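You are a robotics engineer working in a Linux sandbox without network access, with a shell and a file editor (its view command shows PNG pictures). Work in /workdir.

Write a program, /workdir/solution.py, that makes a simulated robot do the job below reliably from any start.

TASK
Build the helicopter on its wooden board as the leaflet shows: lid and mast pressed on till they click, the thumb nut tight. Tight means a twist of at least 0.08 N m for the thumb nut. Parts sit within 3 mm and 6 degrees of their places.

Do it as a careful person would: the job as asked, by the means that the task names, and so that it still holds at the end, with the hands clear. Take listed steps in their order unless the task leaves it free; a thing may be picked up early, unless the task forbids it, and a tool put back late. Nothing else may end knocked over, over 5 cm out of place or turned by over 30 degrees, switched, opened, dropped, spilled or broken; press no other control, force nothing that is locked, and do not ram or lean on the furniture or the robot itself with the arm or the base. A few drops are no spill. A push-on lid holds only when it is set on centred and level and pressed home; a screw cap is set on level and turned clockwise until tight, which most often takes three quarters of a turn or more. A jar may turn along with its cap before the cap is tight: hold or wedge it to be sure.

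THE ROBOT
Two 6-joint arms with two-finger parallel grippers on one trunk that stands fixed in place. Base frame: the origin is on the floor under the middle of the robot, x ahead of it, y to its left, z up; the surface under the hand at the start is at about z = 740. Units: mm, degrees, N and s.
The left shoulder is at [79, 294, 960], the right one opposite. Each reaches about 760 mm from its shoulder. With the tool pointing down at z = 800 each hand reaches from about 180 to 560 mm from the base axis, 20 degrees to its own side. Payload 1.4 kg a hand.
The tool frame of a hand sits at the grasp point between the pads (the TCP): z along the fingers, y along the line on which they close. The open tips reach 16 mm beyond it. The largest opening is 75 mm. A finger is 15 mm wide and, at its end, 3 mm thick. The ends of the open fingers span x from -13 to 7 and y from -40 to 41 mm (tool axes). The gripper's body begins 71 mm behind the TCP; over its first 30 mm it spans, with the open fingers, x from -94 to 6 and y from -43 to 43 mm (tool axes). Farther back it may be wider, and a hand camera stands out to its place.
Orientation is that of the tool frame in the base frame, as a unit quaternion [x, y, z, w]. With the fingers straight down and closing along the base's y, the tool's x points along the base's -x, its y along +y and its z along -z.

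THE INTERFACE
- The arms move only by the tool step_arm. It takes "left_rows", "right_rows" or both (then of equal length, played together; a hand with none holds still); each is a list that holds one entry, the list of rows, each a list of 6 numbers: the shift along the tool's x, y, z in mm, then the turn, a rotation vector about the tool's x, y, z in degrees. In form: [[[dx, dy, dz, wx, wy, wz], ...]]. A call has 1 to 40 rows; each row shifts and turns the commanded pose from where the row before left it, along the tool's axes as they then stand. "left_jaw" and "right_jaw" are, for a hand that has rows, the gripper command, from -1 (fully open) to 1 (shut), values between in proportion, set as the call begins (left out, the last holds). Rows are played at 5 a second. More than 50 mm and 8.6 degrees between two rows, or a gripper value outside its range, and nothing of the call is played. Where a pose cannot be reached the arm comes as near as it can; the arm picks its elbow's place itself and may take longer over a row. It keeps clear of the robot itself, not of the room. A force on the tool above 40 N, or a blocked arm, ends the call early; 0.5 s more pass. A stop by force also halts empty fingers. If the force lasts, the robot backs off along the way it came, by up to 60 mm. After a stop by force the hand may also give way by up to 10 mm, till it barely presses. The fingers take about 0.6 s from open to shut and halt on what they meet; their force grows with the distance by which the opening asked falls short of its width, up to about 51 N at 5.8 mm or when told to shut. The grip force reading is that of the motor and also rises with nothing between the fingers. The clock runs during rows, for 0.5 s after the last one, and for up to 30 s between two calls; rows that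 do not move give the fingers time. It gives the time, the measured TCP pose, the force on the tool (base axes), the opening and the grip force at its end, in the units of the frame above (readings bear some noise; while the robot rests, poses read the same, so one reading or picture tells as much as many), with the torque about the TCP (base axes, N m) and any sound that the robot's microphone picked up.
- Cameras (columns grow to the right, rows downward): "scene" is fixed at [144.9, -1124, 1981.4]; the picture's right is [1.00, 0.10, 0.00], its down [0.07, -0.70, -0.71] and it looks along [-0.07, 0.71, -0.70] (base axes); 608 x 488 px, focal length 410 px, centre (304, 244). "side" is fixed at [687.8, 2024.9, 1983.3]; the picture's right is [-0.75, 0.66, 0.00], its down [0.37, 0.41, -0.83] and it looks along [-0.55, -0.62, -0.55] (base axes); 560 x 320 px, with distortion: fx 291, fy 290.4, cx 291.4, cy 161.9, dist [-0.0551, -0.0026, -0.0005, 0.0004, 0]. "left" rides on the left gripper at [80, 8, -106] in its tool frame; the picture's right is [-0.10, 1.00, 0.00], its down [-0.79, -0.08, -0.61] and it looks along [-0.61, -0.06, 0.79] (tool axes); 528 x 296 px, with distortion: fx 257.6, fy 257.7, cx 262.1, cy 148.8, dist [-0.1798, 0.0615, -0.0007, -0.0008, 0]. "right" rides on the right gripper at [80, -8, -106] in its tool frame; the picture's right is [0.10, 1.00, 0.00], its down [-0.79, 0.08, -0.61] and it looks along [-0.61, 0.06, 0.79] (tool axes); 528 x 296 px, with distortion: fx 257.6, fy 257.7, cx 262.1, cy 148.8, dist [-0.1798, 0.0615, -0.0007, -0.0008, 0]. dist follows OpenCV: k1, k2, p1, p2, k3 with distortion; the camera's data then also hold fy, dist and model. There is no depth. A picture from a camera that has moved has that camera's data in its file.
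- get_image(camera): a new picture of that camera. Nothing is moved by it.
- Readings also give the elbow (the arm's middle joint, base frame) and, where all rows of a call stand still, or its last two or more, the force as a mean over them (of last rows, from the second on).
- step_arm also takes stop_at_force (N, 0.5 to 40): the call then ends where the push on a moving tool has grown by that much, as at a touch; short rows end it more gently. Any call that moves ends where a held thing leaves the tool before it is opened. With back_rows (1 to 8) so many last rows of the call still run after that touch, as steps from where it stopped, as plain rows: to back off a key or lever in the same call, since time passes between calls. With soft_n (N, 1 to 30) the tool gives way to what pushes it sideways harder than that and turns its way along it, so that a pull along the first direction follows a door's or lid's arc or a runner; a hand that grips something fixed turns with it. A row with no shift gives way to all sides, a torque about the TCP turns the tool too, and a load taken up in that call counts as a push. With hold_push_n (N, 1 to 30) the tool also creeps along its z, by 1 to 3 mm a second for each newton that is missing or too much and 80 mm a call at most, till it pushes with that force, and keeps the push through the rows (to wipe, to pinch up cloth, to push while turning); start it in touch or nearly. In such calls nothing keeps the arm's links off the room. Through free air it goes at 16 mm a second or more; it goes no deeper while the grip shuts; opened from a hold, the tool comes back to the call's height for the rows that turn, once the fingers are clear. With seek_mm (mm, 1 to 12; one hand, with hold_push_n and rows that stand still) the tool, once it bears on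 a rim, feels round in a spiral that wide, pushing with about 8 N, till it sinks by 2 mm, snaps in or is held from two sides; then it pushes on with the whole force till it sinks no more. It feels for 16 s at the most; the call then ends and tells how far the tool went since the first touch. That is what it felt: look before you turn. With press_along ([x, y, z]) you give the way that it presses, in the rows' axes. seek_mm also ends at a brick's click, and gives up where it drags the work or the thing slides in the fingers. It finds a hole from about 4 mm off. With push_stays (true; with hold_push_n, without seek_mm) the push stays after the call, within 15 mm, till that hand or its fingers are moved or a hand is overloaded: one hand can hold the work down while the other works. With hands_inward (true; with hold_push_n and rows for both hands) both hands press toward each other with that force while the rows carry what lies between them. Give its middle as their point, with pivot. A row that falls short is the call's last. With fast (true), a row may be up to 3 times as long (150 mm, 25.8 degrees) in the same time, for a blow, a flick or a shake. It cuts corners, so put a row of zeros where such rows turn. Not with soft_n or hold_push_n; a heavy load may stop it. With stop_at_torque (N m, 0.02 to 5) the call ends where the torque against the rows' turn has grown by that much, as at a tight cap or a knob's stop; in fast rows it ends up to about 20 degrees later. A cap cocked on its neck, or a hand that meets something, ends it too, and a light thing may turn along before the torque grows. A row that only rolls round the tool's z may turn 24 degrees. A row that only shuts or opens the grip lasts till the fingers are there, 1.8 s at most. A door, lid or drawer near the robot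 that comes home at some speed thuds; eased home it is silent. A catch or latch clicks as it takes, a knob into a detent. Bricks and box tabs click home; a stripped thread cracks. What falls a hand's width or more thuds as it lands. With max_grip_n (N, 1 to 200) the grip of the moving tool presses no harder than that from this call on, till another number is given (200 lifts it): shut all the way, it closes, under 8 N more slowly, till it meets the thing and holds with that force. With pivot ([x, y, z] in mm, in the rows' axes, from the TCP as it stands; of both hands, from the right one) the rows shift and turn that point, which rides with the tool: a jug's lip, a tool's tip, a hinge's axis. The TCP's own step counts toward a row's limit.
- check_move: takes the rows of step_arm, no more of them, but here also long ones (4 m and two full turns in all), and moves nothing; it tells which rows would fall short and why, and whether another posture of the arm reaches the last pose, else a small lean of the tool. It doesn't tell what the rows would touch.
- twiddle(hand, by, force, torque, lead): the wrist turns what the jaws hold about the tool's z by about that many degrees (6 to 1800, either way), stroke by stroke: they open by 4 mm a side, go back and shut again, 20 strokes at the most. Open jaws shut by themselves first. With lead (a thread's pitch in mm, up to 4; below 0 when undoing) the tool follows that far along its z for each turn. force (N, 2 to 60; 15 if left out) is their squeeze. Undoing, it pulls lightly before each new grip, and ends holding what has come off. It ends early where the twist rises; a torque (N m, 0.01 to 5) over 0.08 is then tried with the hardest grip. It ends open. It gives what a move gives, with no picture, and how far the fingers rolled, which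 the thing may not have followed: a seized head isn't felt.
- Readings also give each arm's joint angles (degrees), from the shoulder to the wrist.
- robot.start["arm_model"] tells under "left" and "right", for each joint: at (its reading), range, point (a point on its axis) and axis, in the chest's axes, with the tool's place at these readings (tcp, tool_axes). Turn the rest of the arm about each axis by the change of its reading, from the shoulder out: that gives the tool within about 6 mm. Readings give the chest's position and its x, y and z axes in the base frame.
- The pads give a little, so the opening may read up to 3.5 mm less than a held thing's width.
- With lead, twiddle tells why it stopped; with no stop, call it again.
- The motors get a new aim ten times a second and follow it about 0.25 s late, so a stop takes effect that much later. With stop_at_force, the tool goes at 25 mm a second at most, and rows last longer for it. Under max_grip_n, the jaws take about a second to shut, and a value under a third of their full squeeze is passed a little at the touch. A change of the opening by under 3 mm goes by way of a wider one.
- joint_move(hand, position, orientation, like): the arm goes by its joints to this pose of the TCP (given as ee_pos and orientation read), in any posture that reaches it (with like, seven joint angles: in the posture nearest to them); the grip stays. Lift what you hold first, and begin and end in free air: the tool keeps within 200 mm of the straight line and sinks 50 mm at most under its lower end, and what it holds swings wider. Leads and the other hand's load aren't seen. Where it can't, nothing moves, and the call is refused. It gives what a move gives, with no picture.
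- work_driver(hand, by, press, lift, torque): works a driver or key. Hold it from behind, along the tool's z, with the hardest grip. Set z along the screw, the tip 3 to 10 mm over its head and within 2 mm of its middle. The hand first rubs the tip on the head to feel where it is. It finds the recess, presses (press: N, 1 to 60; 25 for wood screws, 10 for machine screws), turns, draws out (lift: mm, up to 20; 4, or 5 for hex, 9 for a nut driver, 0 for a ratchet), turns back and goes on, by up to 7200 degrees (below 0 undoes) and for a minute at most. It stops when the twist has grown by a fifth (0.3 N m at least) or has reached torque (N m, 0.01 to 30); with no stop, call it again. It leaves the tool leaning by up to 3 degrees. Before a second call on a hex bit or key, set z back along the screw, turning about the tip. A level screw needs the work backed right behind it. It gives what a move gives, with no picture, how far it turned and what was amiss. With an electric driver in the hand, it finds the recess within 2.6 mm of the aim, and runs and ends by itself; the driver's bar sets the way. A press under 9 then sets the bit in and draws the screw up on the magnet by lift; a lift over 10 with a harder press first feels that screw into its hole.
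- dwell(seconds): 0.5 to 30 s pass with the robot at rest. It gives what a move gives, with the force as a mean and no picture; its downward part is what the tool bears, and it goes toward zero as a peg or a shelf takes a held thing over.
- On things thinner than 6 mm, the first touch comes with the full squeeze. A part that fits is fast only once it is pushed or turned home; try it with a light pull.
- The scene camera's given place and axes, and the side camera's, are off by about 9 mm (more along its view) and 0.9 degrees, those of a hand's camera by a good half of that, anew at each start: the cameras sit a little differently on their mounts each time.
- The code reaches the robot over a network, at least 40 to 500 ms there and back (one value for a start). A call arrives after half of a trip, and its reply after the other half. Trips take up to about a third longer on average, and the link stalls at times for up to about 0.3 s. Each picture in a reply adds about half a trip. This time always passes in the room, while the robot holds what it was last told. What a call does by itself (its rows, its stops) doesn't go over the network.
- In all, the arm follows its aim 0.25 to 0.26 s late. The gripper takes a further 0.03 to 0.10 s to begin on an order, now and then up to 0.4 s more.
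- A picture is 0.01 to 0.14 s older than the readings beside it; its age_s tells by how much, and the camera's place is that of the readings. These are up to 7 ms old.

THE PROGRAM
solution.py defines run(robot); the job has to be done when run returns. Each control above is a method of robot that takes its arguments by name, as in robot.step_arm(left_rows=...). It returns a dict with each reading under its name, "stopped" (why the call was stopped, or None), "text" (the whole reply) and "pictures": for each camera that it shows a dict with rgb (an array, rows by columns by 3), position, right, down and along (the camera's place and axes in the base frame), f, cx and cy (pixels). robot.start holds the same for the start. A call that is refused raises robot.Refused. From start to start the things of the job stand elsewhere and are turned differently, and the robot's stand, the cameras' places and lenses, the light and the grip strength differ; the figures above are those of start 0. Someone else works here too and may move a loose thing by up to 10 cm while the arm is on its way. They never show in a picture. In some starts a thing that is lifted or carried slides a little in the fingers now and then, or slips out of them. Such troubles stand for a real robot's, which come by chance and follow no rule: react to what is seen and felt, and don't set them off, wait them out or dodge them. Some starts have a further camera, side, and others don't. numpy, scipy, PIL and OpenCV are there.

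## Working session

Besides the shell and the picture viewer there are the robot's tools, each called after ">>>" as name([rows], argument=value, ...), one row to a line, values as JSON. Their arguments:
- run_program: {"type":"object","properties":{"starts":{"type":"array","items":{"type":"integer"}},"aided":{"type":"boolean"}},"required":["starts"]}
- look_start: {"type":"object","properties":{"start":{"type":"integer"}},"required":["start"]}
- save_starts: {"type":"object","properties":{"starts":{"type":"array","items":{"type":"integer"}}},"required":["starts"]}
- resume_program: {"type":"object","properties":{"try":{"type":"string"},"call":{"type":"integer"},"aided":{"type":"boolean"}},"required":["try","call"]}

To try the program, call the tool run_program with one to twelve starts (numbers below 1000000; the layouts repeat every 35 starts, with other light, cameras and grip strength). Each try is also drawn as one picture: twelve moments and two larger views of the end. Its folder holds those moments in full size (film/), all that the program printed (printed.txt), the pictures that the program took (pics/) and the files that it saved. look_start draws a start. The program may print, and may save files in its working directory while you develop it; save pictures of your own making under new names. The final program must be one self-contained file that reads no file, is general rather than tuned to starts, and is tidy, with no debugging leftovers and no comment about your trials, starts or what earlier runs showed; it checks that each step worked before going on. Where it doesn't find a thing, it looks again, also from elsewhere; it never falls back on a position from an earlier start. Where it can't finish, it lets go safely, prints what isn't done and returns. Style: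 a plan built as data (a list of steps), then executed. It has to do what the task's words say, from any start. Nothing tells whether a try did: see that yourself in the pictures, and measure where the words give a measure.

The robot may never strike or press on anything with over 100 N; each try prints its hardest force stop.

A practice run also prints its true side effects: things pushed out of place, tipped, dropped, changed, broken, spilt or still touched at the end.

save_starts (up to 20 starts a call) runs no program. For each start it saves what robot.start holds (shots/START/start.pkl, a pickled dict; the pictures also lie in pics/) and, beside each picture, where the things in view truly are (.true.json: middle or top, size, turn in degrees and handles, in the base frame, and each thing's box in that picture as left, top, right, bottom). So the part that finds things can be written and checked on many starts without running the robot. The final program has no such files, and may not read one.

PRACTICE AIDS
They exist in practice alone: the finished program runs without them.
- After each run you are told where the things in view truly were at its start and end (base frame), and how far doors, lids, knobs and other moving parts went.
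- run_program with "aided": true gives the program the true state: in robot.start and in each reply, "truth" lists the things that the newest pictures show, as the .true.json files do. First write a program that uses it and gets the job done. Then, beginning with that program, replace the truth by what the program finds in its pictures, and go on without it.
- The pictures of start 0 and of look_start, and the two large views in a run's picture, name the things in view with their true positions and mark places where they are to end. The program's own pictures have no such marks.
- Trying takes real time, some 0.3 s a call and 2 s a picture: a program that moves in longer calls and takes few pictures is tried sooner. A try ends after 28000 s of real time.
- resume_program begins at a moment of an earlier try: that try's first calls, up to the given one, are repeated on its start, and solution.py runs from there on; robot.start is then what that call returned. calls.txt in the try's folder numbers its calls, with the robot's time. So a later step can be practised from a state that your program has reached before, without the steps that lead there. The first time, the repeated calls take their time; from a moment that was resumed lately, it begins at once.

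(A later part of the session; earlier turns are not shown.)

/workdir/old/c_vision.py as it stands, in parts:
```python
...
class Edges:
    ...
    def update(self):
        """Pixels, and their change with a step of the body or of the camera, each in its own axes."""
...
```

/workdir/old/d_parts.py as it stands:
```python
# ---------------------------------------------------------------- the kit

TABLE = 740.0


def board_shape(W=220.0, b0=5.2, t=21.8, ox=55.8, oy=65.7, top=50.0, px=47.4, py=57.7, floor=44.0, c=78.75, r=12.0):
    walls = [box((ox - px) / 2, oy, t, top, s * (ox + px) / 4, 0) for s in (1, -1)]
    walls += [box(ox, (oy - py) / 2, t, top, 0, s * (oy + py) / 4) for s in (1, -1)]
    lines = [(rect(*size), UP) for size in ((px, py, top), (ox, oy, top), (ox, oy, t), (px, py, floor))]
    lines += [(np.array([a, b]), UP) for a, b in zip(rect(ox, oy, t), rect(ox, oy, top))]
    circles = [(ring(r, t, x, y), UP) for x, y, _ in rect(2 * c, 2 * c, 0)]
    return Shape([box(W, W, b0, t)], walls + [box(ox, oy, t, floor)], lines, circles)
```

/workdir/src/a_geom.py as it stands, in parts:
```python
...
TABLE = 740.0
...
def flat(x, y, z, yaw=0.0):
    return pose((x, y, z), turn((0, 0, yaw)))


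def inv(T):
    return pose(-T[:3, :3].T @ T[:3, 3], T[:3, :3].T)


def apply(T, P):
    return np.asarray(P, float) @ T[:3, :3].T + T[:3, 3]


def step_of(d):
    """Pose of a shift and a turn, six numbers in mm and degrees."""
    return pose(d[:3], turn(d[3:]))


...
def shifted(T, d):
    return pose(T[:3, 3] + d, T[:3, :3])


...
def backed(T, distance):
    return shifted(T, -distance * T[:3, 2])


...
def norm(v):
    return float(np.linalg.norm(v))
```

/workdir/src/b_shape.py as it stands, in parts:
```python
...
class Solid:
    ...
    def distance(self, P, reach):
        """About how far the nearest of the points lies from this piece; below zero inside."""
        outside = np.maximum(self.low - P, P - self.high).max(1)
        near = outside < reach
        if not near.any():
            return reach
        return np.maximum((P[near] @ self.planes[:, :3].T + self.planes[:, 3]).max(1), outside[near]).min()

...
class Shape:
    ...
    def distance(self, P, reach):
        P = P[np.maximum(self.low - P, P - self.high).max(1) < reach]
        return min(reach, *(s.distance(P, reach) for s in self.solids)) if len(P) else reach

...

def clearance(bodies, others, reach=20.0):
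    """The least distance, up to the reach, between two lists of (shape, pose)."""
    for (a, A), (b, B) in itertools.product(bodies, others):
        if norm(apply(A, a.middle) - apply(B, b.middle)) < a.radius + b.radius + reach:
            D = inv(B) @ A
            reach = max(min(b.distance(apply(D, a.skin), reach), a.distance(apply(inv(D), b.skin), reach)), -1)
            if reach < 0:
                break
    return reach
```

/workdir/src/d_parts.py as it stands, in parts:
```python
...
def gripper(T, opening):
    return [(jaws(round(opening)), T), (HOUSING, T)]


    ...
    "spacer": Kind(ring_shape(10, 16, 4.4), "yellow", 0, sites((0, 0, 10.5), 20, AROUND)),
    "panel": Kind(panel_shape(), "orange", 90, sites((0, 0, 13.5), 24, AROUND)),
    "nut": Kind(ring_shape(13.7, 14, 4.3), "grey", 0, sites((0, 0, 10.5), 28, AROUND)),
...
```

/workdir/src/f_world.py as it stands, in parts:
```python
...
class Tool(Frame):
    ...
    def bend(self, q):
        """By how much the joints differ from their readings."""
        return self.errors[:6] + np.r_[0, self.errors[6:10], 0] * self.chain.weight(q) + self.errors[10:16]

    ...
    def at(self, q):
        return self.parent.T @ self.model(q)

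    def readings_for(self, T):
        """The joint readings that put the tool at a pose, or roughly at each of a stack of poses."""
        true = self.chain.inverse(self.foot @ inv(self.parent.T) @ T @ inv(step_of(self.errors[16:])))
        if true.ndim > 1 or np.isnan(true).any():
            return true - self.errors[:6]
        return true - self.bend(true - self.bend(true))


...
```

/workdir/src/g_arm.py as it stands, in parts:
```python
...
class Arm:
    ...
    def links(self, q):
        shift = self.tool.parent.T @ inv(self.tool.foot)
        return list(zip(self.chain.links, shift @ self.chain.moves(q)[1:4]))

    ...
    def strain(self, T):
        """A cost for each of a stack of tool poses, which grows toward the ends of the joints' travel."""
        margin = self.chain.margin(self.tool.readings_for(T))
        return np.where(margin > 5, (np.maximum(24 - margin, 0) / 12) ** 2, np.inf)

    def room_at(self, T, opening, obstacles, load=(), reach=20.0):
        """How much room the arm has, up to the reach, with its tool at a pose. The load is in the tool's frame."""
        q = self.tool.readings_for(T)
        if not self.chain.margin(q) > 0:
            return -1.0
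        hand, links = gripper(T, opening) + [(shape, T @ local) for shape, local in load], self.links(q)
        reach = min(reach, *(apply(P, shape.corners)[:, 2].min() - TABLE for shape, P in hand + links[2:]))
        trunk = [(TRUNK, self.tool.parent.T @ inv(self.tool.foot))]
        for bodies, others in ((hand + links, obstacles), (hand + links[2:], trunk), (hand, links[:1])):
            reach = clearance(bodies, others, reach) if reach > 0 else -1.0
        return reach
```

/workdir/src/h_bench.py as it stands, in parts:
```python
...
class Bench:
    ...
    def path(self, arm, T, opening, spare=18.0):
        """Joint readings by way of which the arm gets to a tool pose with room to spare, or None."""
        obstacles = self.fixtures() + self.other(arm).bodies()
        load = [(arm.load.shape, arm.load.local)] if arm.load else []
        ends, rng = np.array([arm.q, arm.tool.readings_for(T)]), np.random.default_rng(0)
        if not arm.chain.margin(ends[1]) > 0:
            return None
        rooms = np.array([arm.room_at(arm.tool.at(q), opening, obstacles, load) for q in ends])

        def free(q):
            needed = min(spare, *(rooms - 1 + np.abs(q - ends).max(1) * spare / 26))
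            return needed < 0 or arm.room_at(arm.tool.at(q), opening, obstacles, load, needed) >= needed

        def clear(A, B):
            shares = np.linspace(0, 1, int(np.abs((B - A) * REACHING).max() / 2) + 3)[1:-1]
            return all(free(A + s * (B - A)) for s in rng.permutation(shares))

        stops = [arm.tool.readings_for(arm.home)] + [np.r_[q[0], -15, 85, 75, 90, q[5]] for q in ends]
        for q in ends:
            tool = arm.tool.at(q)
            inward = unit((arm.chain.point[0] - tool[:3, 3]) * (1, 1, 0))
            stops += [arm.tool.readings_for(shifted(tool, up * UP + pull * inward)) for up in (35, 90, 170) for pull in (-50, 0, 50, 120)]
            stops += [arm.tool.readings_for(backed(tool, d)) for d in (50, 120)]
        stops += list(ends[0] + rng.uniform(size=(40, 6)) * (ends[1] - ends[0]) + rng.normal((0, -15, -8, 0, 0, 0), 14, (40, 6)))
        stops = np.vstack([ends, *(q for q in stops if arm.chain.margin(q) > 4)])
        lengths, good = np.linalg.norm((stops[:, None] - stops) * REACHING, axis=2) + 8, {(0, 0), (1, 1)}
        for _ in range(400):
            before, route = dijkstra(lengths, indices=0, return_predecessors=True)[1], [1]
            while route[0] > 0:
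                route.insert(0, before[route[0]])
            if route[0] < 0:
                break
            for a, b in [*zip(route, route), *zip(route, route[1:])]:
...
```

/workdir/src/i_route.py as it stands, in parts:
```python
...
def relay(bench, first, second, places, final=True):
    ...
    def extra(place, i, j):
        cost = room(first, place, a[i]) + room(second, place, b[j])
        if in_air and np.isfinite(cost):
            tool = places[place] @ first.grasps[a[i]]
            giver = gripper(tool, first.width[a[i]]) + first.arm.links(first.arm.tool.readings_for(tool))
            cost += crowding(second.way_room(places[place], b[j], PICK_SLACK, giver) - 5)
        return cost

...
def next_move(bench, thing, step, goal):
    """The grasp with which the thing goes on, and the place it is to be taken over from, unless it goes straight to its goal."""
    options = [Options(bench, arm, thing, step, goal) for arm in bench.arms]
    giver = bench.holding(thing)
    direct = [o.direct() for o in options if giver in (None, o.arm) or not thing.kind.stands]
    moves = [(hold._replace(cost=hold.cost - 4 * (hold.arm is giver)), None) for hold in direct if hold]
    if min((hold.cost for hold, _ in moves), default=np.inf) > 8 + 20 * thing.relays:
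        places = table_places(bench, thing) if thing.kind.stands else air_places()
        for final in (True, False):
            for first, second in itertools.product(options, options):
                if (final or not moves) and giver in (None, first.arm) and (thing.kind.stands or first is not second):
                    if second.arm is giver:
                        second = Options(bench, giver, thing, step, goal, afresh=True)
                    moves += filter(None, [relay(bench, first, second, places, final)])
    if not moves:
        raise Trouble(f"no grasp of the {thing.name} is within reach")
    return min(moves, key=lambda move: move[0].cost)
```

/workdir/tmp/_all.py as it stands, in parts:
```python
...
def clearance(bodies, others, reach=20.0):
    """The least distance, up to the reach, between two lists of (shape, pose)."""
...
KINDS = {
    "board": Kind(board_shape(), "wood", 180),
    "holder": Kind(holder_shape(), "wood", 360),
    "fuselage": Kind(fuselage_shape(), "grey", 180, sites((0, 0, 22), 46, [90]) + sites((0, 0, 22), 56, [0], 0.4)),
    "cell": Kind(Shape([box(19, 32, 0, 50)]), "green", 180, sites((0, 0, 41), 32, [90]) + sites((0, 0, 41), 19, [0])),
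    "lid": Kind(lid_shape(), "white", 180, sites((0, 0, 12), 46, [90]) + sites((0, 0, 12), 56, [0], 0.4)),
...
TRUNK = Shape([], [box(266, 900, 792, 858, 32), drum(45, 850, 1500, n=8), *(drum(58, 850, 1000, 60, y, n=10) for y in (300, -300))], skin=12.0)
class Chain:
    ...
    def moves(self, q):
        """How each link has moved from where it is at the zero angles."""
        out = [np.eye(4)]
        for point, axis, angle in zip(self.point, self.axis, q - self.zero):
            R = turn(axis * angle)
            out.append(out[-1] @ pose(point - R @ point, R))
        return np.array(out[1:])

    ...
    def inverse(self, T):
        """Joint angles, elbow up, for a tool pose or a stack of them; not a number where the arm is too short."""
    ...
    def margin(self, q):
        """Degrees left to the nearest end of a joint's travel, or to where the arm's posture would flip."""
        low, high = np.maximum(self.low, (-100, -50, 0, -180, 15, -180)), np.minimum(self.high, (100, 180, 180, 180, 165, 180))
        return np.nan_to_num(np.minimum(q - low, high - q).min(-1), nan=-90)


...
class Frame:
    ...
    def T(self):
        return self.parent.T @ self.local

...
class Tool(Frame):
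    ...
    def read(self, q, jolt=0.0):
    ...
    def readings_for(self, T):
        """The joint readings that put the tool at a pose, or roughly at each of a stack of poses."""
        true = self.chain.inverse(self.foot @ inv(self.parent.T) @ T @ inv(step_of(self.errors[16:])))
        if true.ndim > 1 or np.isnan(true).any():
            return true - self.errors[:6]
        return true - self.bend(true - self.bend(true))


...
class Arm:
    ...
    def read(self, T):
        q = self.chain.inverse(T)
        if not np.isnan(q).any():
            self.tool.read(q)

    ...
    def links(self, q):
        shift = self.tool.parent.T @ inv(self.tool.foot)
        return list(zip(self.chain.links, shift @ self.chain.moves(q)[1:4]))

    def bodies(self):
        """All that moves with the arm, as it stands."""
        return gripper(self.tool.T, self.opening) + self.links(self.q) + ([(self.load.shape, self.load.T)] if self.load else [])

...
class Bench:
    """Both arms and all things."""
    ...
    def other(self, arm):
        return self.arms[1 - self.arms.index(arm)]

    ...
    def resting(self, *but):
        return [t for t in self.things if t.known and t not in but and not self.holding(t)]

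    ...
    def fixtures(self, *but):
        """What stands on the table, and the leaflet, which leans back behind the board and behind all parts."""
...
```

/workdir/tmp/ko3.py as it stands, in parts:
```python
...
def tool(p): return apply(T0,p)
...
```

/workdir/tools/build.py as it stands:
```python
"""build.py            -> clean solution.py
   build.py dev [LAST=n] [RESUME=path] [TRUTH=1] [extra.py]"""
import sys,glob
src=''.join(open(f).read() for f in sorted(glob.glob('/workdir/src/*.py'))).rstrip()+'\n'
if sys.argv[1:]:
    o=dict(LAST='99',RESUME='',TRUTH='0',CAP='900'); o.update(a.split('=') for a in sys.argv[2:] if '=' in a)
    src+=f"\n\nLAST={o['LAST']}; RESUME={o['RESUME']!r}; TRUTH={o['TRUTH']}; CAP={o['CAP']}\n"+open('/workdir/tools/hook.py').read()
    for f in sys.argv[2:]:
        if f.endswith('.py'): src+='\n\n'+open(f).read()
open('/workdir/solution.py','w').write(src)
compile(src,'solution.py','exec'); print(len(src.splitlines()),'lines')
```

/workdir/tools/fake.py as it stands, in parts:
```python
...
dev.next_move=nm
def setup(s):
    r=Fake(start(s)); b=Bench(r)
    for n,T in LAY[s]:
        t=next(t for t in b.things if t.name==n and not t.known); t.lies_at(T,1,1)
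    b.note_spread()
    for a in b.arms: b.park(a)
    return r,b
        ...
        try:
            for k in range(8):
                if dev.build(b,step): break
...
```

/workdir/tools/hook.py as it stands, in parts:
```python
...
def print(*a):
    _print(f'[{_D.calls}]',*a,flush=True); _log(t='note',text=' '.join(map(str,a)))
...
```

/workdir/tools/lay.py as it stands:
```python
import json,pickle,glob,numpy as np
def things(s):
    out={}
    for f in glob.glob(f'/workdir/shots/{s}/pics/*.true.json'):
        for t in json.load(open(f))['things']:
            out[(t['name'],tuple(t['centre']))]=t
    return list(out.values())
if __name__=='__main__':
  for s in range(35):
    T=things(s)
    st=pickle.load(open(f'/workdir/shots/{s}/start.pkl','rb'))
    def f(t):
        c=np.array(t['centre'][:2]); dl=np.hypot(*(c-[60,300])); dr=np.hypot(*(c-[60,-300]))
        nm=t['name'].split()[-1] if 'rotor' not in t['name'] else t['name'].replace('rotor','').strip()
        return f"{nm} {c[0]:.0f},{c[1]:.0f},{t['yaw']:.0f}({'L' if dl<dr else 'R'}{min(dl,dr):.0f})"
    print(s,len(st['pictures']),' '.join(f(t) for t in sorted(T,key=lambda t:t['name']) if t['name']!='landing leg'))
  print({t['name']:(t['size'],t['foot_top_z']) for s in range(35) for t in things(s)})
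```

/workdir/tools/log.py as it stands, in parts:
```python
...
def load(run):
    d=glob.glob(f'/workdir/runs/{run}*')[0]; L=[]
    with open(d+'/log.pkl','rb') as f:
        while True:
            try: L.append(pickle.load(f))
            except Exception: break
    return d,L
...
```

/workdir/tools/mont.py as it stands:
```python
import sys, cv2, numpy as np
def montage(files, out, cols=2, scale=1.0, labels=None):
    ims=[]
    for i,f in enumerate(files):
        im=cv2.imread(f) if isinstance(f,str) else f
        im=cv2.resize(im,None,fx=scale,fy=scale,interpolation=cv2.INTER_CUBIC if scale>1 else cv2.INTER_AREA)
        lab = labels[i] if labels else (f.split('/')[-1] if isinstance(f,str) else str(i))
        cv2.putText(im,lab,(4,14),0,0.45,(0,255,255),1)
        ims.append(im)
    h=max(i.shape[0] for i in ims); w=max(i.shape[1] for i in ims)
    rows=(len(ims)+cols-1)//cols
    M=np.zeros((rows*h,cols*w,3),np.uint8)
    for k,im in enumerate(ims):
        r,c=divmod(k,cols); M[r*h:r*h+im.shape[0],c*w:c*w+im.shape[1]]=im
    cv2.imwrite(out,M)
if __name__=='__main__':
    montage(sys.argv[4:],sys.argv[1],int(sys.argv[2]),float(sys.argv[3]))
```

```bash
cd /workdir; export OMP_NUM_THREADS=1 OPENBLAS_NUM_THREADS=1; sed -i 's/sites((0, 0, 13.5), 24, AROUND)/sites((0, 0, 15), 24, AROUND)/' src/d_parts.py; python - <<'E'
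s=open('tools/fake.py').read()
s=s.replace("def setup(s):",'''_path=dev.Bench.path
def why(b,arm,T,opening):
    q=arm.tool.readings_for(T); load=[(arm.load.shape,T@arm.load.local)] if arm.load else []
    mine=dict(zip(['jaws','hous','upper','fore','wrist','load'],gripper(T,opening)+arm.links(q)+load))
    obs=dict(zip([t.name+str(i) for i,t in enumerate(b.resting())]+['leaflet'],b.fixtures())); obs.update(zip(['ojaws','ohous','oupper','ofore','owrist','oload'],b.other(arm).bodies())); obs['trunk']=(TRUNK,np.eye(4))
    return [f'{i}-{j} {c:.0f}' for i,x in mine.items() for j,y in obs.items() if (j!='trunk' or i not in('upper','fore')) and (c:=clearance([x],[y]))<10],f'margin {arm.chain.margin(q):.0f}'
def path(b,arm,T,opening,spare=18.):
    p=_path(b,arm,T,opening,spare)
    if p is None and spare<18: print('\\n   nopath',arm.hand,arm.tool.T[:3,3].round(),why(b,arm,arm.tool.T,opening),'->',T[:3,3].round(),why(b,arm,T,opening))
    return p
dev.Bench.path=path
def setup(s):''')
s=s.replace("for k in range(8):","for k in range(5):")
open('tools/fake.py','w').write(s)
E
(timeout 300 python -m cProfile -o tmp/prof tools/fake.py 29 > tmp/f1.txt 2>&1 &  timeout 300 python tools/fake.py 9 0 > tmp/f2.txt 2>&1; wait); cat tmp/f1.txt tmp/f2.txt; python -c "
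import pstats; pstats.Stats('tmp/prof').sort_stats('cumtime').print_stats(40)" | tail -40 | grep _all | sed 's/.workdir.tmp._all.py//' | awk '{print $1,$2,$4,$6}'; python - <<'E'
import pickle; L=pickle.load(open('tmp/lay.pkl','rb')); print([(n,T[:2,3].round().tolist()) for n,T in L[0]])
E
```

```text
#29 board [515.  30.] | fuse L0.3t24 | cell L1.6t24d16 | cell L1.9t30d16 
   nopath right [378.  31. 844.] (['jaws-ohous -1', 'hous-ohous -1'], 'margin 33') -> [ 270. -440. 1010.] ([], 'margin 5')
FAIL the right arm finds no free way | lid L1.6t18 | leg L3.6t34@67 | leg L8.3t60@82>relay[7s] L6.2t60@82>relay L6.2t60@82>relay L6.2t60@82>relay L6.2t60@82>relay FAIL loop | leg L2.2t24d6@92 | leg L2.5t31@82 | mast L0.4t30 | red  R2.8t42d6@10 | spac L2.4t30d6[8s] | blue R2.4t36@10 | spac L2.4t30d6[7s] | pane R0.9t36 | nut L2.0t30 calls 282 rows 2000 pics 142 cpu 109

#9 board [ 365. -170.] | fuse R0.4t6 | cell R1.1t0d12 | cell R1.4t12d12 | lid L1.8t30 | leg L2.8t37@82 | leg R7.0t29@47 | leg L2.2t24d6@92 | leg R2.7t36d6@92 | mast R0.2t12 | red  R2.2t18d3@10 | spac R2.0t18d3 
   nopath right [ 366. -187.  940.] ([], 'margin 26') -> [215. -64. 803.] ([], 'margin 29')
FAIL the right arm finds no free way | blue R1.4t12@10 | spac R2.0t18d3 | pane R0.2t18 | nut R1.5t12[5s] calls 287 rows 2097 pics 154 cpu 76

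#0 board [515. -20.] | fuse L0.4t30 | cell L1.8t30d16 | cell L2.4t36d16 | lid L2.2t24 | leg L3.9t45@82 | leg R9.1t72@82>relay L1.2t30d6@92 | leg L2.2t24d6@92 | leg L2.6t26@82 | mast R0.4t30 | red  R2.8t42d6@10 | spac FAIL no grasp of the spacer is within reach | blue R2.2t30@10 | spac R2.6t30d6 | pane R0.7t36 | nut R2.2t30 calls 291 rows 2003 pics 159 cpu 54
32 0.001 108.408 :1505(build)
21818 0.331 81.646 :933(room_at)
65728 4.779 59.510 :224(clearance)
70 0.243 55.057 :1024(path)
13 0.000 53.393 :1496(run)
13 0.003 52.424 :1417(approach)
12076 0.231 50.958 :1033(free)
44/35 0.001 50.250 :1066(travel)
1551 0.076 45.603 :1037(clear)
12304 0.066 45.456 :1039(<genexpr>)
32 0.002 32.539 :1265(next_move)
13 0.333 24.214 :1082(watch)
432818 6.137 24.060 :212(distance)
64 0.023 23.884 :1121(cheapest)
26025 0.459 23.826 :795(readings_for)
2570 0.074 23.607 :1164(way_room)
61334 0.297 23.100 :768(bend)
61417 1.410 21.547 :627(weight)
1730 0.028 20.538 :1177(fit_room)
54 0.001 20.171 :1190(direct)
2863 0.014 20.143 :1193(<lambda>)
160733 5.561 17.616 :602(moves)
5154633 16.522 17.477 :45(apply)
15 0.001 17.238 :1337(take)
11 0.007 11.449 :1232(relay)
2287294 1.895 10.756 :99(norm)
1104593 1.426 9.005 :19(turn)
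76332 0.194 8.350 :610(forward)
61504 0.547 8.038 :613(joints)
[('fuselage', [368.0, 200.0]), ('cell', [418.0, 363.0]), ('cell', [330.0, 389.0]), ('leg', [564.0, 260.0]), ('leg', [572.0, 223.0]), ('leg', [580.0, 185.0]), ('leg', [588.0, 148.0]), ('red rotor', [589.0, -364.0]), ('spacer', [633.0, -110.0]), ('blue rotor', [518.0, -337.0]), ('spacer', [314.0, -317.0]), ('panel', [421.0, -456.0]), ('lid', [316.0, 274.0]), ('mast', [437.0, -210.0]), ('nut', [378.0, -350.0]), ('holder', [576.0, 204.0]), ('board', [515.0, -20.0])]
```

```bash
cd /workdir; export OMP_NUM_THREADS=1 OPENBLAS_NUM_THREADS=1; python - <<'E'
s=open('src/b_shape.py').read()
a=s.index('def clearance(')
s=s[:a]+'''def balls(bodies):
    """The middles and radii of balls round bodies."""
    middles = np.einsum("nij,nj->ni", np.array([T for _, T in bodies])[:, :3], [(*shape.middle, 1) for shape, _ in bodies])
    return middles, np.array([shape.radius for shape, _ in bodies])


def clearance(bodies, others, reach=20.0):
    """The least distance, up to the reach, between two lists of (shape, pose)."""
    if not (bodies and others):
        return reach
    (m, r), (n, s) = balls(bodies), balls(others)
    for i, j in np.argwhere(np.linalg.norm(m[:, None] - n, axis=2) < r[:, None] + s + reach):
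        (a, A), (b, B) = bodies[i], others[j]
        D = inv(B) @ A
        P = apply(D, a.skin)
        if max((P.min(0) - b.high).max(), (b.low - P.max(0)).max()) < reach:
            reach = max(min(b.distance(P, reach), a.distance(apply(inv(D), b.skin), reach)), -1)
            if reach < 0:
                break
    return reach


'''
s=s.replace('''        return min(reach, *(s.distance(P, reach) for s in self.solids)) if len(P) else reach''','''        return min(reach, *(s.distance(P, reach) for s in self.solids)) if len(P) else reach''')
open('src/b_shape.py','w').write(s)
s=open('src/f_world.py').read()
s=s.replace('''    def readings_for(self, T):
        """The joint readings that put the tool at a pose, or roughly at each of a stack of poses."""
        true = self.chain.inverse(self.foot @ inv(self.parent.T) @ T @ inv(step_of(self.errors[16:])))
        if true.ndim > 1 or np.isnan(true).any():
            return true - self.errors[:6]
        return true - self.bend(true - self.bend(true))
''','''    def roughly_for(self, T):
        """About the joint readings that put the tool at a pose, or at each of a stack of poses."""
        return self.chain.inverse(self.foot @ inv(self.parent.T) @ T @ inv(step_of(self.errors[16:]))) - self.errors[:6]

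    def readings_for(self, T):
        true = self.roughly_for(T) + self.errors[:6]
        return true if np.isnan(true).any() else true - self.bend(true - self.bend(true))
''')
open('src/f_world.py','w').write(s)
s=open('src/g_arm.py').read()
s=s.replace("margin = self.chain.margin(self.tool.readings_for(T))","margin = self.chain.margin(self.tool.roughly_for(T))")
s=s.replace("""        q = self.tool.readings_for(T)
        if not self.chain.margin(q) > 0:""","""        q = self.tool.roughly_for(T)
        if not self.chain.margin(q) > -2:""")
s=s.replace("""        return list(zip(self.chain.links, shift @ self.chain.moves(q)[1:4]))""","""        return list(zip(self.chain.links, shift @ self.chain.moves(q + self.tool.errors[:6])[1:4]))""")
open('src/g_arm.py','w').write(s)
s=open('src/h_bench.py').read()
s=s.replace('''        rooms = np.array([arm.room_at(arm.tool.at(q), opening, obstacles, load) for q in ends])
''','''        rooms = np.array([arm.room_at(arm.tool.at(q), opening, obstacles, load) for q in ends])
        if rooms[1] < 0.5:
            return None
''')
s=s.replace("REACHING).max() / 2) + 3)","REACHING).max() * 6 / spare) + 3)")
s=s.replace('''        stops += list(ends[0] + rng.uniform(size=(40, 6)) * (ends[1] - ends[0]) + rng.normal((0, -15, -8, 0, 0, 0), 14, (40, 6)))
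''','''        shares = np.clip(rng.uniform(-0.5, 1.5, (60, 6)), 0, 1)
        stops += list(ends[0] + shares * (ends[1] - ends[0]) + rng.normal((0, -10, -10, 0, 0, 0), 12, (60, 6)))
''')
s=s.replace("stops += [arm.tool.readings_for(shifted(","stops += [arm.tool.roughly_for(shifted(").replace("stops += [arm.tool.readings_for(backed(","stops += [arm.tool.roughly_for(backed(")
open('src/h_bench.py','w').write(s)
s=open('src/i_route.py').read()
s=s.replace('''                if (final or not moves) and giver in (None, first.arm) and (thing.kind.stands or first is not second):''','''                if (final or not moves) and (giver in (None, first.arm) if thing.kind.stands else first is not second):''')
s=s.replace("first.arm.tool.readings_for(tool)","first.arm.tool.roughly_for(tool)")
open('src/i_route.py','w').write(s)
E
cat tools/mklay.py | tail -24; ls shots/0 shots/0/pics; python - <<'E'
import json,glob
for f in glob.glob('/workdir/shots/0/pics/*.true.json'):
    j=json.load(open(f)); j=j if isinstance(j,list) else j.get('things',j); print(f,[(t['name'],t['centre']) for t in j if 'board' in t['name'] or 'spacer' in t['name']])
E
```

```text
out={}
for s in range(35):
    L=[]
    for t in things(s):
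        n=NAMES[t['name']]; T=flat(*t['centre'][:2],TABLE,t['yaw'])
        if n=='leg': T=T@flat(-43.5,0,0)
        if n=='board': T=T@flat(0,0,0,90)
        L.append((n,T))
    legs=[T for n,T in L if n=='leg']
    L=[x for x in L if x[0]!='holder']+[('holder',pose(np.mean([T[:3,3] for T in legs],0),legs[0][:3,:3])@flat(0,0,0,180))]
    if not any(n=='board' for n,T in L):
        p=start(s)['pictures']['scene']; v=View(p,camT(p)); best=[]
        for x in (365,415,465,515,565):
            for y in (-220,-170,-120,-70,-20,30,80):
                g=np.array([(x+a,y+b,762) for a in range(-100,101,10) for b in range(-100,101,10)]); uv=v.project(g).round().astype(int)
                c=v.rgb[np.clip(uv[:,1],0,v.size[1]-1),np.clip(uv[:,0],0,v.size[0]-1)]
                wood=((c[:,0]>c[:,2]*1.35)&(c[:,1]>c[:,2]*1.15)).mean()
                f=Fit(v,KINDS['board'].shape,flat(x,y,TABLE),np.diag([14,14,.1,.1,.1,.5])**2)
                best.append((wood+2*f.match,x,y))
        best.sort(reverse=True); print(s,np.round(best[:2],2).tolist(),end=' ')
        L.append(('board',flat(best[0][1],best[0][2],TABLE)))
    if sum(n=='spacer' for n,T in L)<2: L.append(('spacer',flat(300,-560,TABLE)))
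    out[s]=L
pickle.dump(out,open('/workdir/tmp/lay.pkl','wb'))
shots/0:
pics
start.pkl

shots/0/pics:
000_left.json
000_left.png
000_left.true.json
000_right.json
000_right.png
000_right.true.json
000_scene.json
000_scene.png
000_scene.true.json
000_side.json
000_side.png
000_side.true.json
/workdir/shots/0/pics/000_side.true.json [('mast spacer', [633.0, -110.0, 748.0]), ('mast spacer', [314.0, -317.0, 748.0])]
/workdir/shots/0/pics/000_scene.true.json [('mast spacer', [633.0, -110.0, 748.0]), ('mast spacer', [314.0, -317.0, 748.0])]
/workdir/shots/0/pics/000_right.true.json [('mast spacer', [633.0, -110.0, 748.0]), ('mast spacer', [314.0, -317.0, 748.0])]
/workdir/shots/0/pics/000_left.true.json [('mast spacer', [633.0, -110.0, 748.0]), ('mast spacer', [314.0, -317.0, 748.0])]
```

```bash
cd /workdir; export OMP_NUM_THREADS=1 OPENBLAS_NUM_THREADS=1; cat > tmp/map.py <<'E'
import sys; sys.path.insert(0,'tools')
from dev import *
LAY=pickle.load(open('tmp/lay.pkl','rb')); ims=[]
col=dict(board=(120,180,220),holder=(60,120,170),fuselage=(130,130,130),cell=(0,170,0),lid=(200,200,200),leg=(0,0,0),mast=(0,0,0),spacer=(0,200,220),panel=(0,120,255),nut=(255,0,255)); col['red rotor']=(0,0,255); col['blue rotor']=(255,0,0)
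for s in range(35):
    im=np.full((160,290,3),255,np.uint8); px=lambda P:np.c_[145-P[:,1]/5,165-P[:,0]/5].astype(np.int32)
    cv2.fillConvexPoly(im,px(np.array([(165,450),(165,-450),(0,-450),(0,450)])),(225,225,225))
    for y in(300,-300): cv2.circle(im,tuple(px(np.array([(60,y)]))[0].tolist()),130,(210,210,255))
    for n,T in sorted(LAY[s],key=lambda x:x[0] not in('board','holder')):
        cv2.fillConvexPoly(im,cv2.convexHull(px(apply(T,KINDS[n].shape.corners))),col[n])
    ims.append(im)
montage(ims,'tmp/m.png',5)
E
python tmp/map.py
```

```text
(no output)
```

View /workdir/tmp/m.png

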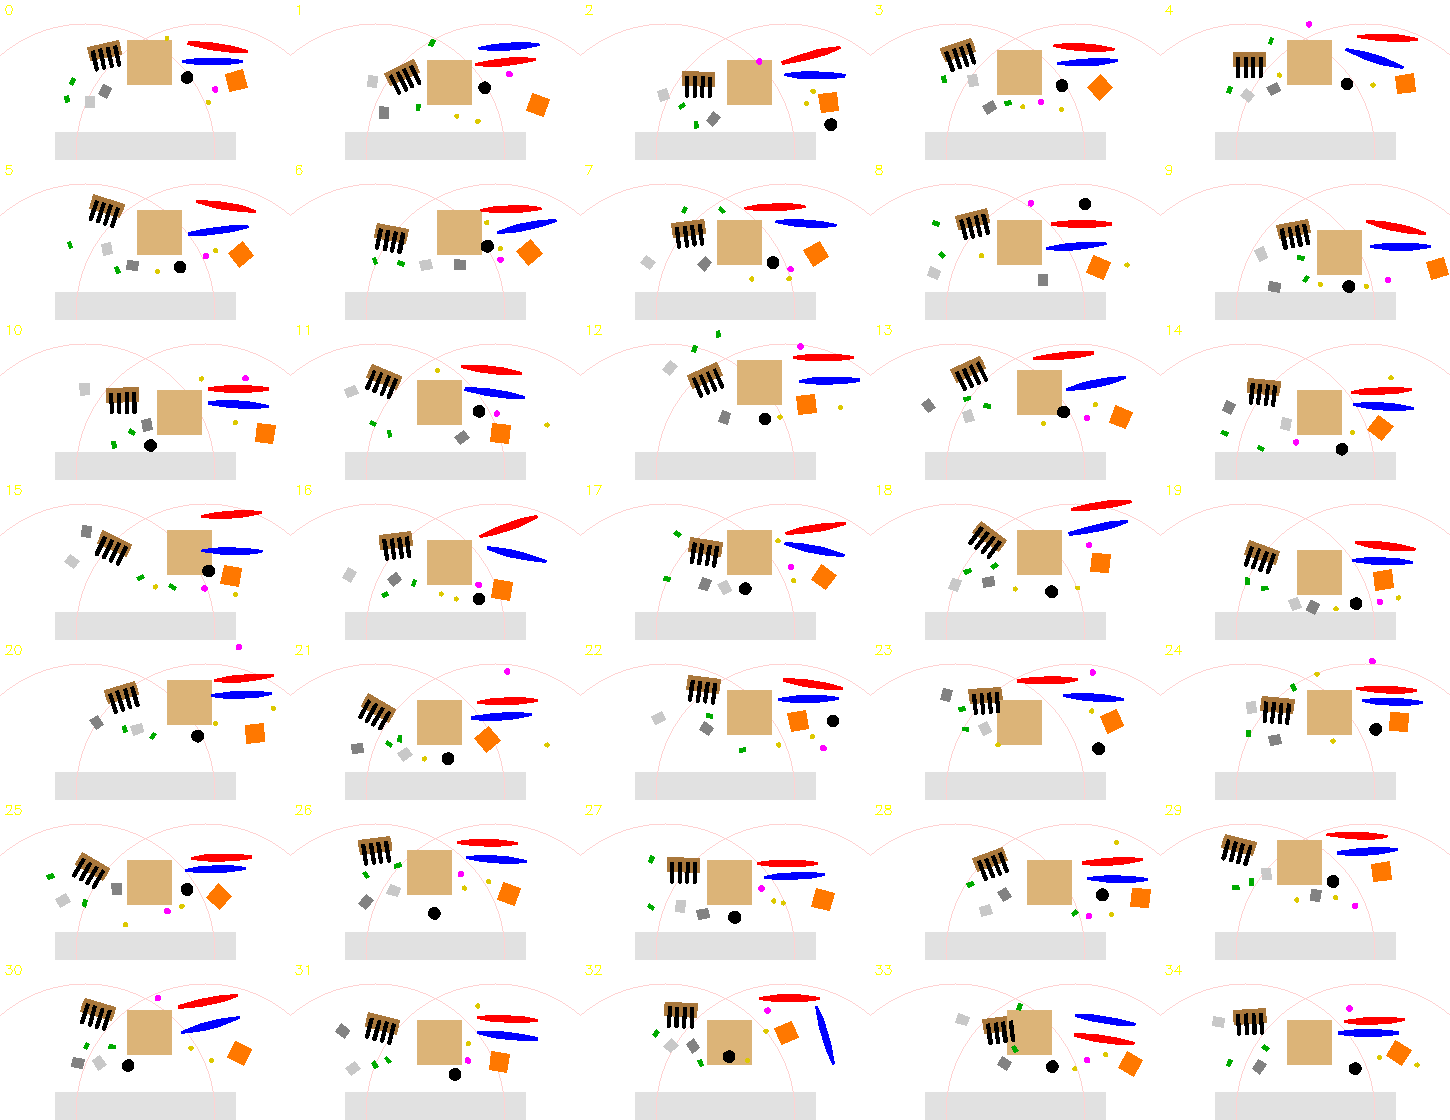

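```bash
cd /workdir; export OMP_NUM_THREADS=1 OPENBLAS_NUM_THREADS=1; python - <<'E'
s=open('tools/mklay.py').read()
s=s.replace("                g=np.array(","                if clearance([(KINDS['board'].shape,flat(x,y,TABLE-4))],[(KINDS[n].shape,T) for n,T in L])<6: continue\n                g=np.array(")
s=s.replace("(365,415,465,515,565)","(315,365,415,465,515,565)")
open('tools/mklay.py','w').write(s)
E
python tools/mklay.py | cut -c1-900; python tools/build.py dev LAST=7 CAP=420
```

```text
0 [[0.88, 465.0, -20.0], [0.55, 315.0, -20.0]] 1 [[2.13, 415.0, -70.0], [1.94, 465.0, -70.0]] 2 [[1.81, 365.0, -120.0], [1.62, 365.0, -170.0]] 4 [[2.13, 515.0, -20.0], [2.13, 565.0, -20.0]] 6 [[1.97, 465.0, -70.0], [1.77, 515.0, -70.0]] 13 [[1.73, 465.0, -70.0], [1.12, 465.0, -20.0]] 14 [[2.14, 365.0, -70.0], [1.99, 415.0, -70.0]] 15 [[0.94, 465.0, -120.0], [0.77, 515.0, -120.0]] 20 [[1.5, 515.0, -170.0], [1.35, 565.0, -170.0]] 22 [[1.76, 465.0, -120.0], [1.58, 515.0, -120.0]] 23 [[1.23, 415.0, -70.0], [1.16, 465.0, -70.0]] 28 [[2.38, 415.0, -170.0], [2.2, 415.0, -120.0]] 30 [[1.95, 465.0, -20.0], [1.87, 465.0, 30.0]] 31 [[2.02, 415.0, -20.0], [1.8, 415.0, 30.0]] 32 [[1.06, 515.0, -20.0], [0.78, 565.0, -20.0]] 33 [[1.22, 465.0, -170.0], [1.09, 515.0, -170.0]] 
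1681 lines
```

>>> run_program(starts=[29,3], aided=true)

```text
start 29: the program crashed; ended at 447 s after 346 calls; force stops 0; side effects: hk leg3 is still touched; picture: runs/012_start29/film.png
truly, at the start (base frame, mm): fuselage middle [348.0, -53.0, 762.0], turned 171.0 degrees; flight cell middle [388.0, 346.0, 765.0], turned -176.0 degrees; flight cell middle [415.0, 268.0, 765.0], turned -85.0 degrees; landing leg middle [576.0, 396.0, 789.0], turned 165.0 degrees; landing leg middle [567.0, 359.0, 789.0], turned 165.0 degrees; landing leg middle [557.0, 323.0, 789.0], turned 165.0 degrees; landing leg middle [548.0, 286.0, 789.0], turned 165.0 degrees; red rotor middle [647.0, -260.0, 748.0], turned -92.0 degrees; mast spacer middle [325.0, 41.0, 748.0], turned -176.0 degrees; blue rotor middle [568.0, -313.0, 748.0], turned -87.0 degrees; mast spacer middle [336.0, -153.0, 748.0], turned -177.0 degrees; solar panel middle [466.0, -382.0, 748.0], turned 8.0 degrees; fuselage lid middle [455.0, 192.0, 757.0], turned -175.0 degrees; rotor mast middle [417.0, -140.0, 802.0], turned -67.0 degrees; thumb nut middle [296.0, -250.0, 747.0], turned 42.0 degrees; build board middle [515.0, 30.0, 765.0], turned -90.0 degrees
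truly, at the end (base frame, mm): fuselage middle [514.0, 29.0, 804.0], turned 90.0 degrees; flight cell middle [514.0, 18.0, 811.0], turned 90.0 degrees; flight cell middle [514.0, 41.0, 811.0], turned -90.0 degrees; landing leg middle [692.0, 120.0, 793.0], turned 79.0 degrees; landing leg middle [655.0, 123.0, 798.0], turned 81.0 degrees; landing leg middle [619.0, 130.0, 808.0], turned 81.0 degrees; landing leg middle [331.0, 407.0, 1019.0], turned 80.0 degrees; red rotor middle [647.0, -260.0, 748.0], turned -92.0 degrees; mast spacer middle [325.0, 41.0, 748.0], turned -176.0 degrees; blue rotor middle [568.0, -313.0, 748.0], turned -87.0 degrees; mast spacer middle [336.0, -153.0, 748.0], turned -177.0 degrees; solar panel middle [466.0, -382.0, 748.0], turned 8.0 degrees; fuselage lid middle [514.0, 29.0, 837.0], turned 90.0 degrees; rotor mast middle [417.0, -140.0, 802.0], turned -67.0 degrees; thumb nut middle [296.0, -250.0, 747.0], turned 42.0 degrees; build board middle [514.0, 30.0, 765.0], turned -90.0 degrees
[63] 0 fuselage ok t=93 pics=27 cpu=10
[101] 1 cell ok t=147 pics=38 cpu=14
[127] The cell was held up 19.0 mm above its place.
[147] The cell was held up 19.0 mm above its place.
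[165] 2 cell ok t=225 pics=57 cpu=22
[202] The lid has not clicked.
[206] 3 lid ok t=276 pics=68 cpu=26
[230] Trouble: the left arm was stopped: stopped in row 5 (left hand): the arm was blocked (hand on something outside); the commanded pose is now the measured one.
[249] The leg was held up 16.1 mm above its place.
[266] The leg was held up 15.0 mm above its place.
[277] The leg was held up 14.6 mm above its place.
[300] The leg was held up 14.1 mm above its place.
[314] The leg was held up 14.6 mm above its place.
[331] The leg was held up 13.9 mm above its place.
[333] Trouble: the leg does not go in.
[337] Trouble: the leg is not where it was.
[341] Trouble: the leg is not where it was.
[345] Trouble: the leg is not where it was.
[345] 4 leg FAILED t=441 pics=109 cpu=45
[345] Not done: leg, leg, leg, leg, mast, red rotor, spacer, blue rotor, spacer, panel, nut
Traceback (most recent call last):
  File "solution.py", line 1680, in run
    try: _run(_Robot(robot,_D.start))
         ~~~~^^^^^^^^^^^^^^^^^^^^^^^^
  File "solution.py", line 1587, in run
    bench.park(arm)
    ~~~~~~~~~~^^^^^
  File "solution.py", line 1095, in park
    self.travel(arm, arm.home)
    ~~~~~~~~~~~^^^^^^^^^^^^^^^
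  File "solution.py", line 1091, in travel
    arm.steer(path, 0.7 if arm.load else 1.0, rest=2, opening=opening)
    ~~~~~~~~~^^^^^^^^^^^^^^^^^^^^^^^^^^^^^^^^^^^^^^^^^^^^^^^^^^^^^^^^^
  File "solution.py", line 911, in steer
    self.play(path, **options)
    ~~~~~~~~~^^^^^^^^^^^^^^^^^
  File "solution.py", line 896, in play
    raise Trouble(f"the {self.hand} arm was stopped: {why}")
<run_path>.Trouble: the left arm was stopped: row 26 (row 26: joint 4 at its end (1 is at the shoulder); short by 8.0 mm and 3.0 degrees)

start 3: the program ran to its end; ended at 408 s after 277 calls; force stops 0; side effects: hk leg2 is still touched; picture: runs/012_start3/film.png
truly, at the start (base frame, mm): fuselage middle [289.0, 126.0, 762.0], turned 121.0 degrees; flight cell middle [429.0, 354.0, 765.0], turned -84.0 degrees; flight cell middle [310.0, 33.0, 765.0], turned 15.0 degrees; landing leg middle [519.0, 327.0, 789.0], turned -161.0 degrees; landing leg middle [531.0, 290.0, 789.0], turned -161.0 degrees; landing leg middle [543.0, 254.0, 789.0], turned -161.0 degrees; landing leg middle [555.0, 218.0, 789.0], turned -161.0 degrees; red rotor middle [589.0, -345.0, 748.0], turned 86.0 degrees; mast spacer middle [291.0, -39.0, 748.0], turned -90.0 degrees; blue rotor middle [514.0, -363.0, 748.0], turned -87.0 degrees; mast spacer middle [278.0, -232.0, 748.0], turned 59.0 degrees; solar panel middle [388.0, -425.0, 748.0], turned 134.0 degrees; fuselage lid middle [422.0, 209.0, 757.0], turned 9.0 degrees; rotor mast middle [397.0, -235.0, 802.0], turned -77.0 degrees; thumb nut middle [316.0, -130.0, 747.0], turned 46.0 degrees; build board middle [465.0, -20.0, 765.0], turned -90.0 degrees
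truly, at the end (base frame, mm): fuselage middle [465.0, -20.0, 804.0], turned 90.0 degrees; flight cell middle [465.0, -32.0, 811.0], turned -90.0 degrees; flight cell middle [465.0, -8.0, 811.0], turned 90.0 degrees; landing leg middle [516.0, 325.0, 789.0], turned -161.0 degrees; landing leg middle [528.0, 290.0, 789.0], turned -161.0 degrees; landing leg middle [242.0, 421.0, 1001.0], turned -134.0 degrees; red rotor middle [589.0, -345.0, 748.0], turned 86.0 degrees; blue rotor middle [514.0, -363.0, 748.0], turned -87.0 degrees; solar panel middle [388.0, -425.0, 748.0], turned 134.0 degrees; fuselage lid middle [465.0, -20.0, 838.0], turned -90.0 degrees; rotor mast middle [397.0, -235.0, 802.0], turned -77.0 degrees; leg holder middle [581.0, 288.0, 787.0], turned -70.0 degrees
[63] 0 fuselage ok t=92 pics=27 cpu=10
[90] The cell was held up 20.3 mm above its place.
[111] 1 cell ok t=154 pics=42 cpu=15
[137] The cell was held up 18.2 mm above its place.
[148] The cell was held up 41.1 mm above its place.
[162] The cell was held up 19.3 mm above its place.
[180] 2 cell ok t=234 pics=65 cpu=22
[214] The lid has not clicked.
[218] 3 lid ok t=281 pics=76 cpu=27
[249] 4 leg ok t=324 pics=87 cpu=31
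[276] 5 leg FAILED t=400 pics=90 cpu=64
[276] Not done: leg, leg, leg, mast, red rotor, spacer, blue rotor, spacer, panel, nut
```

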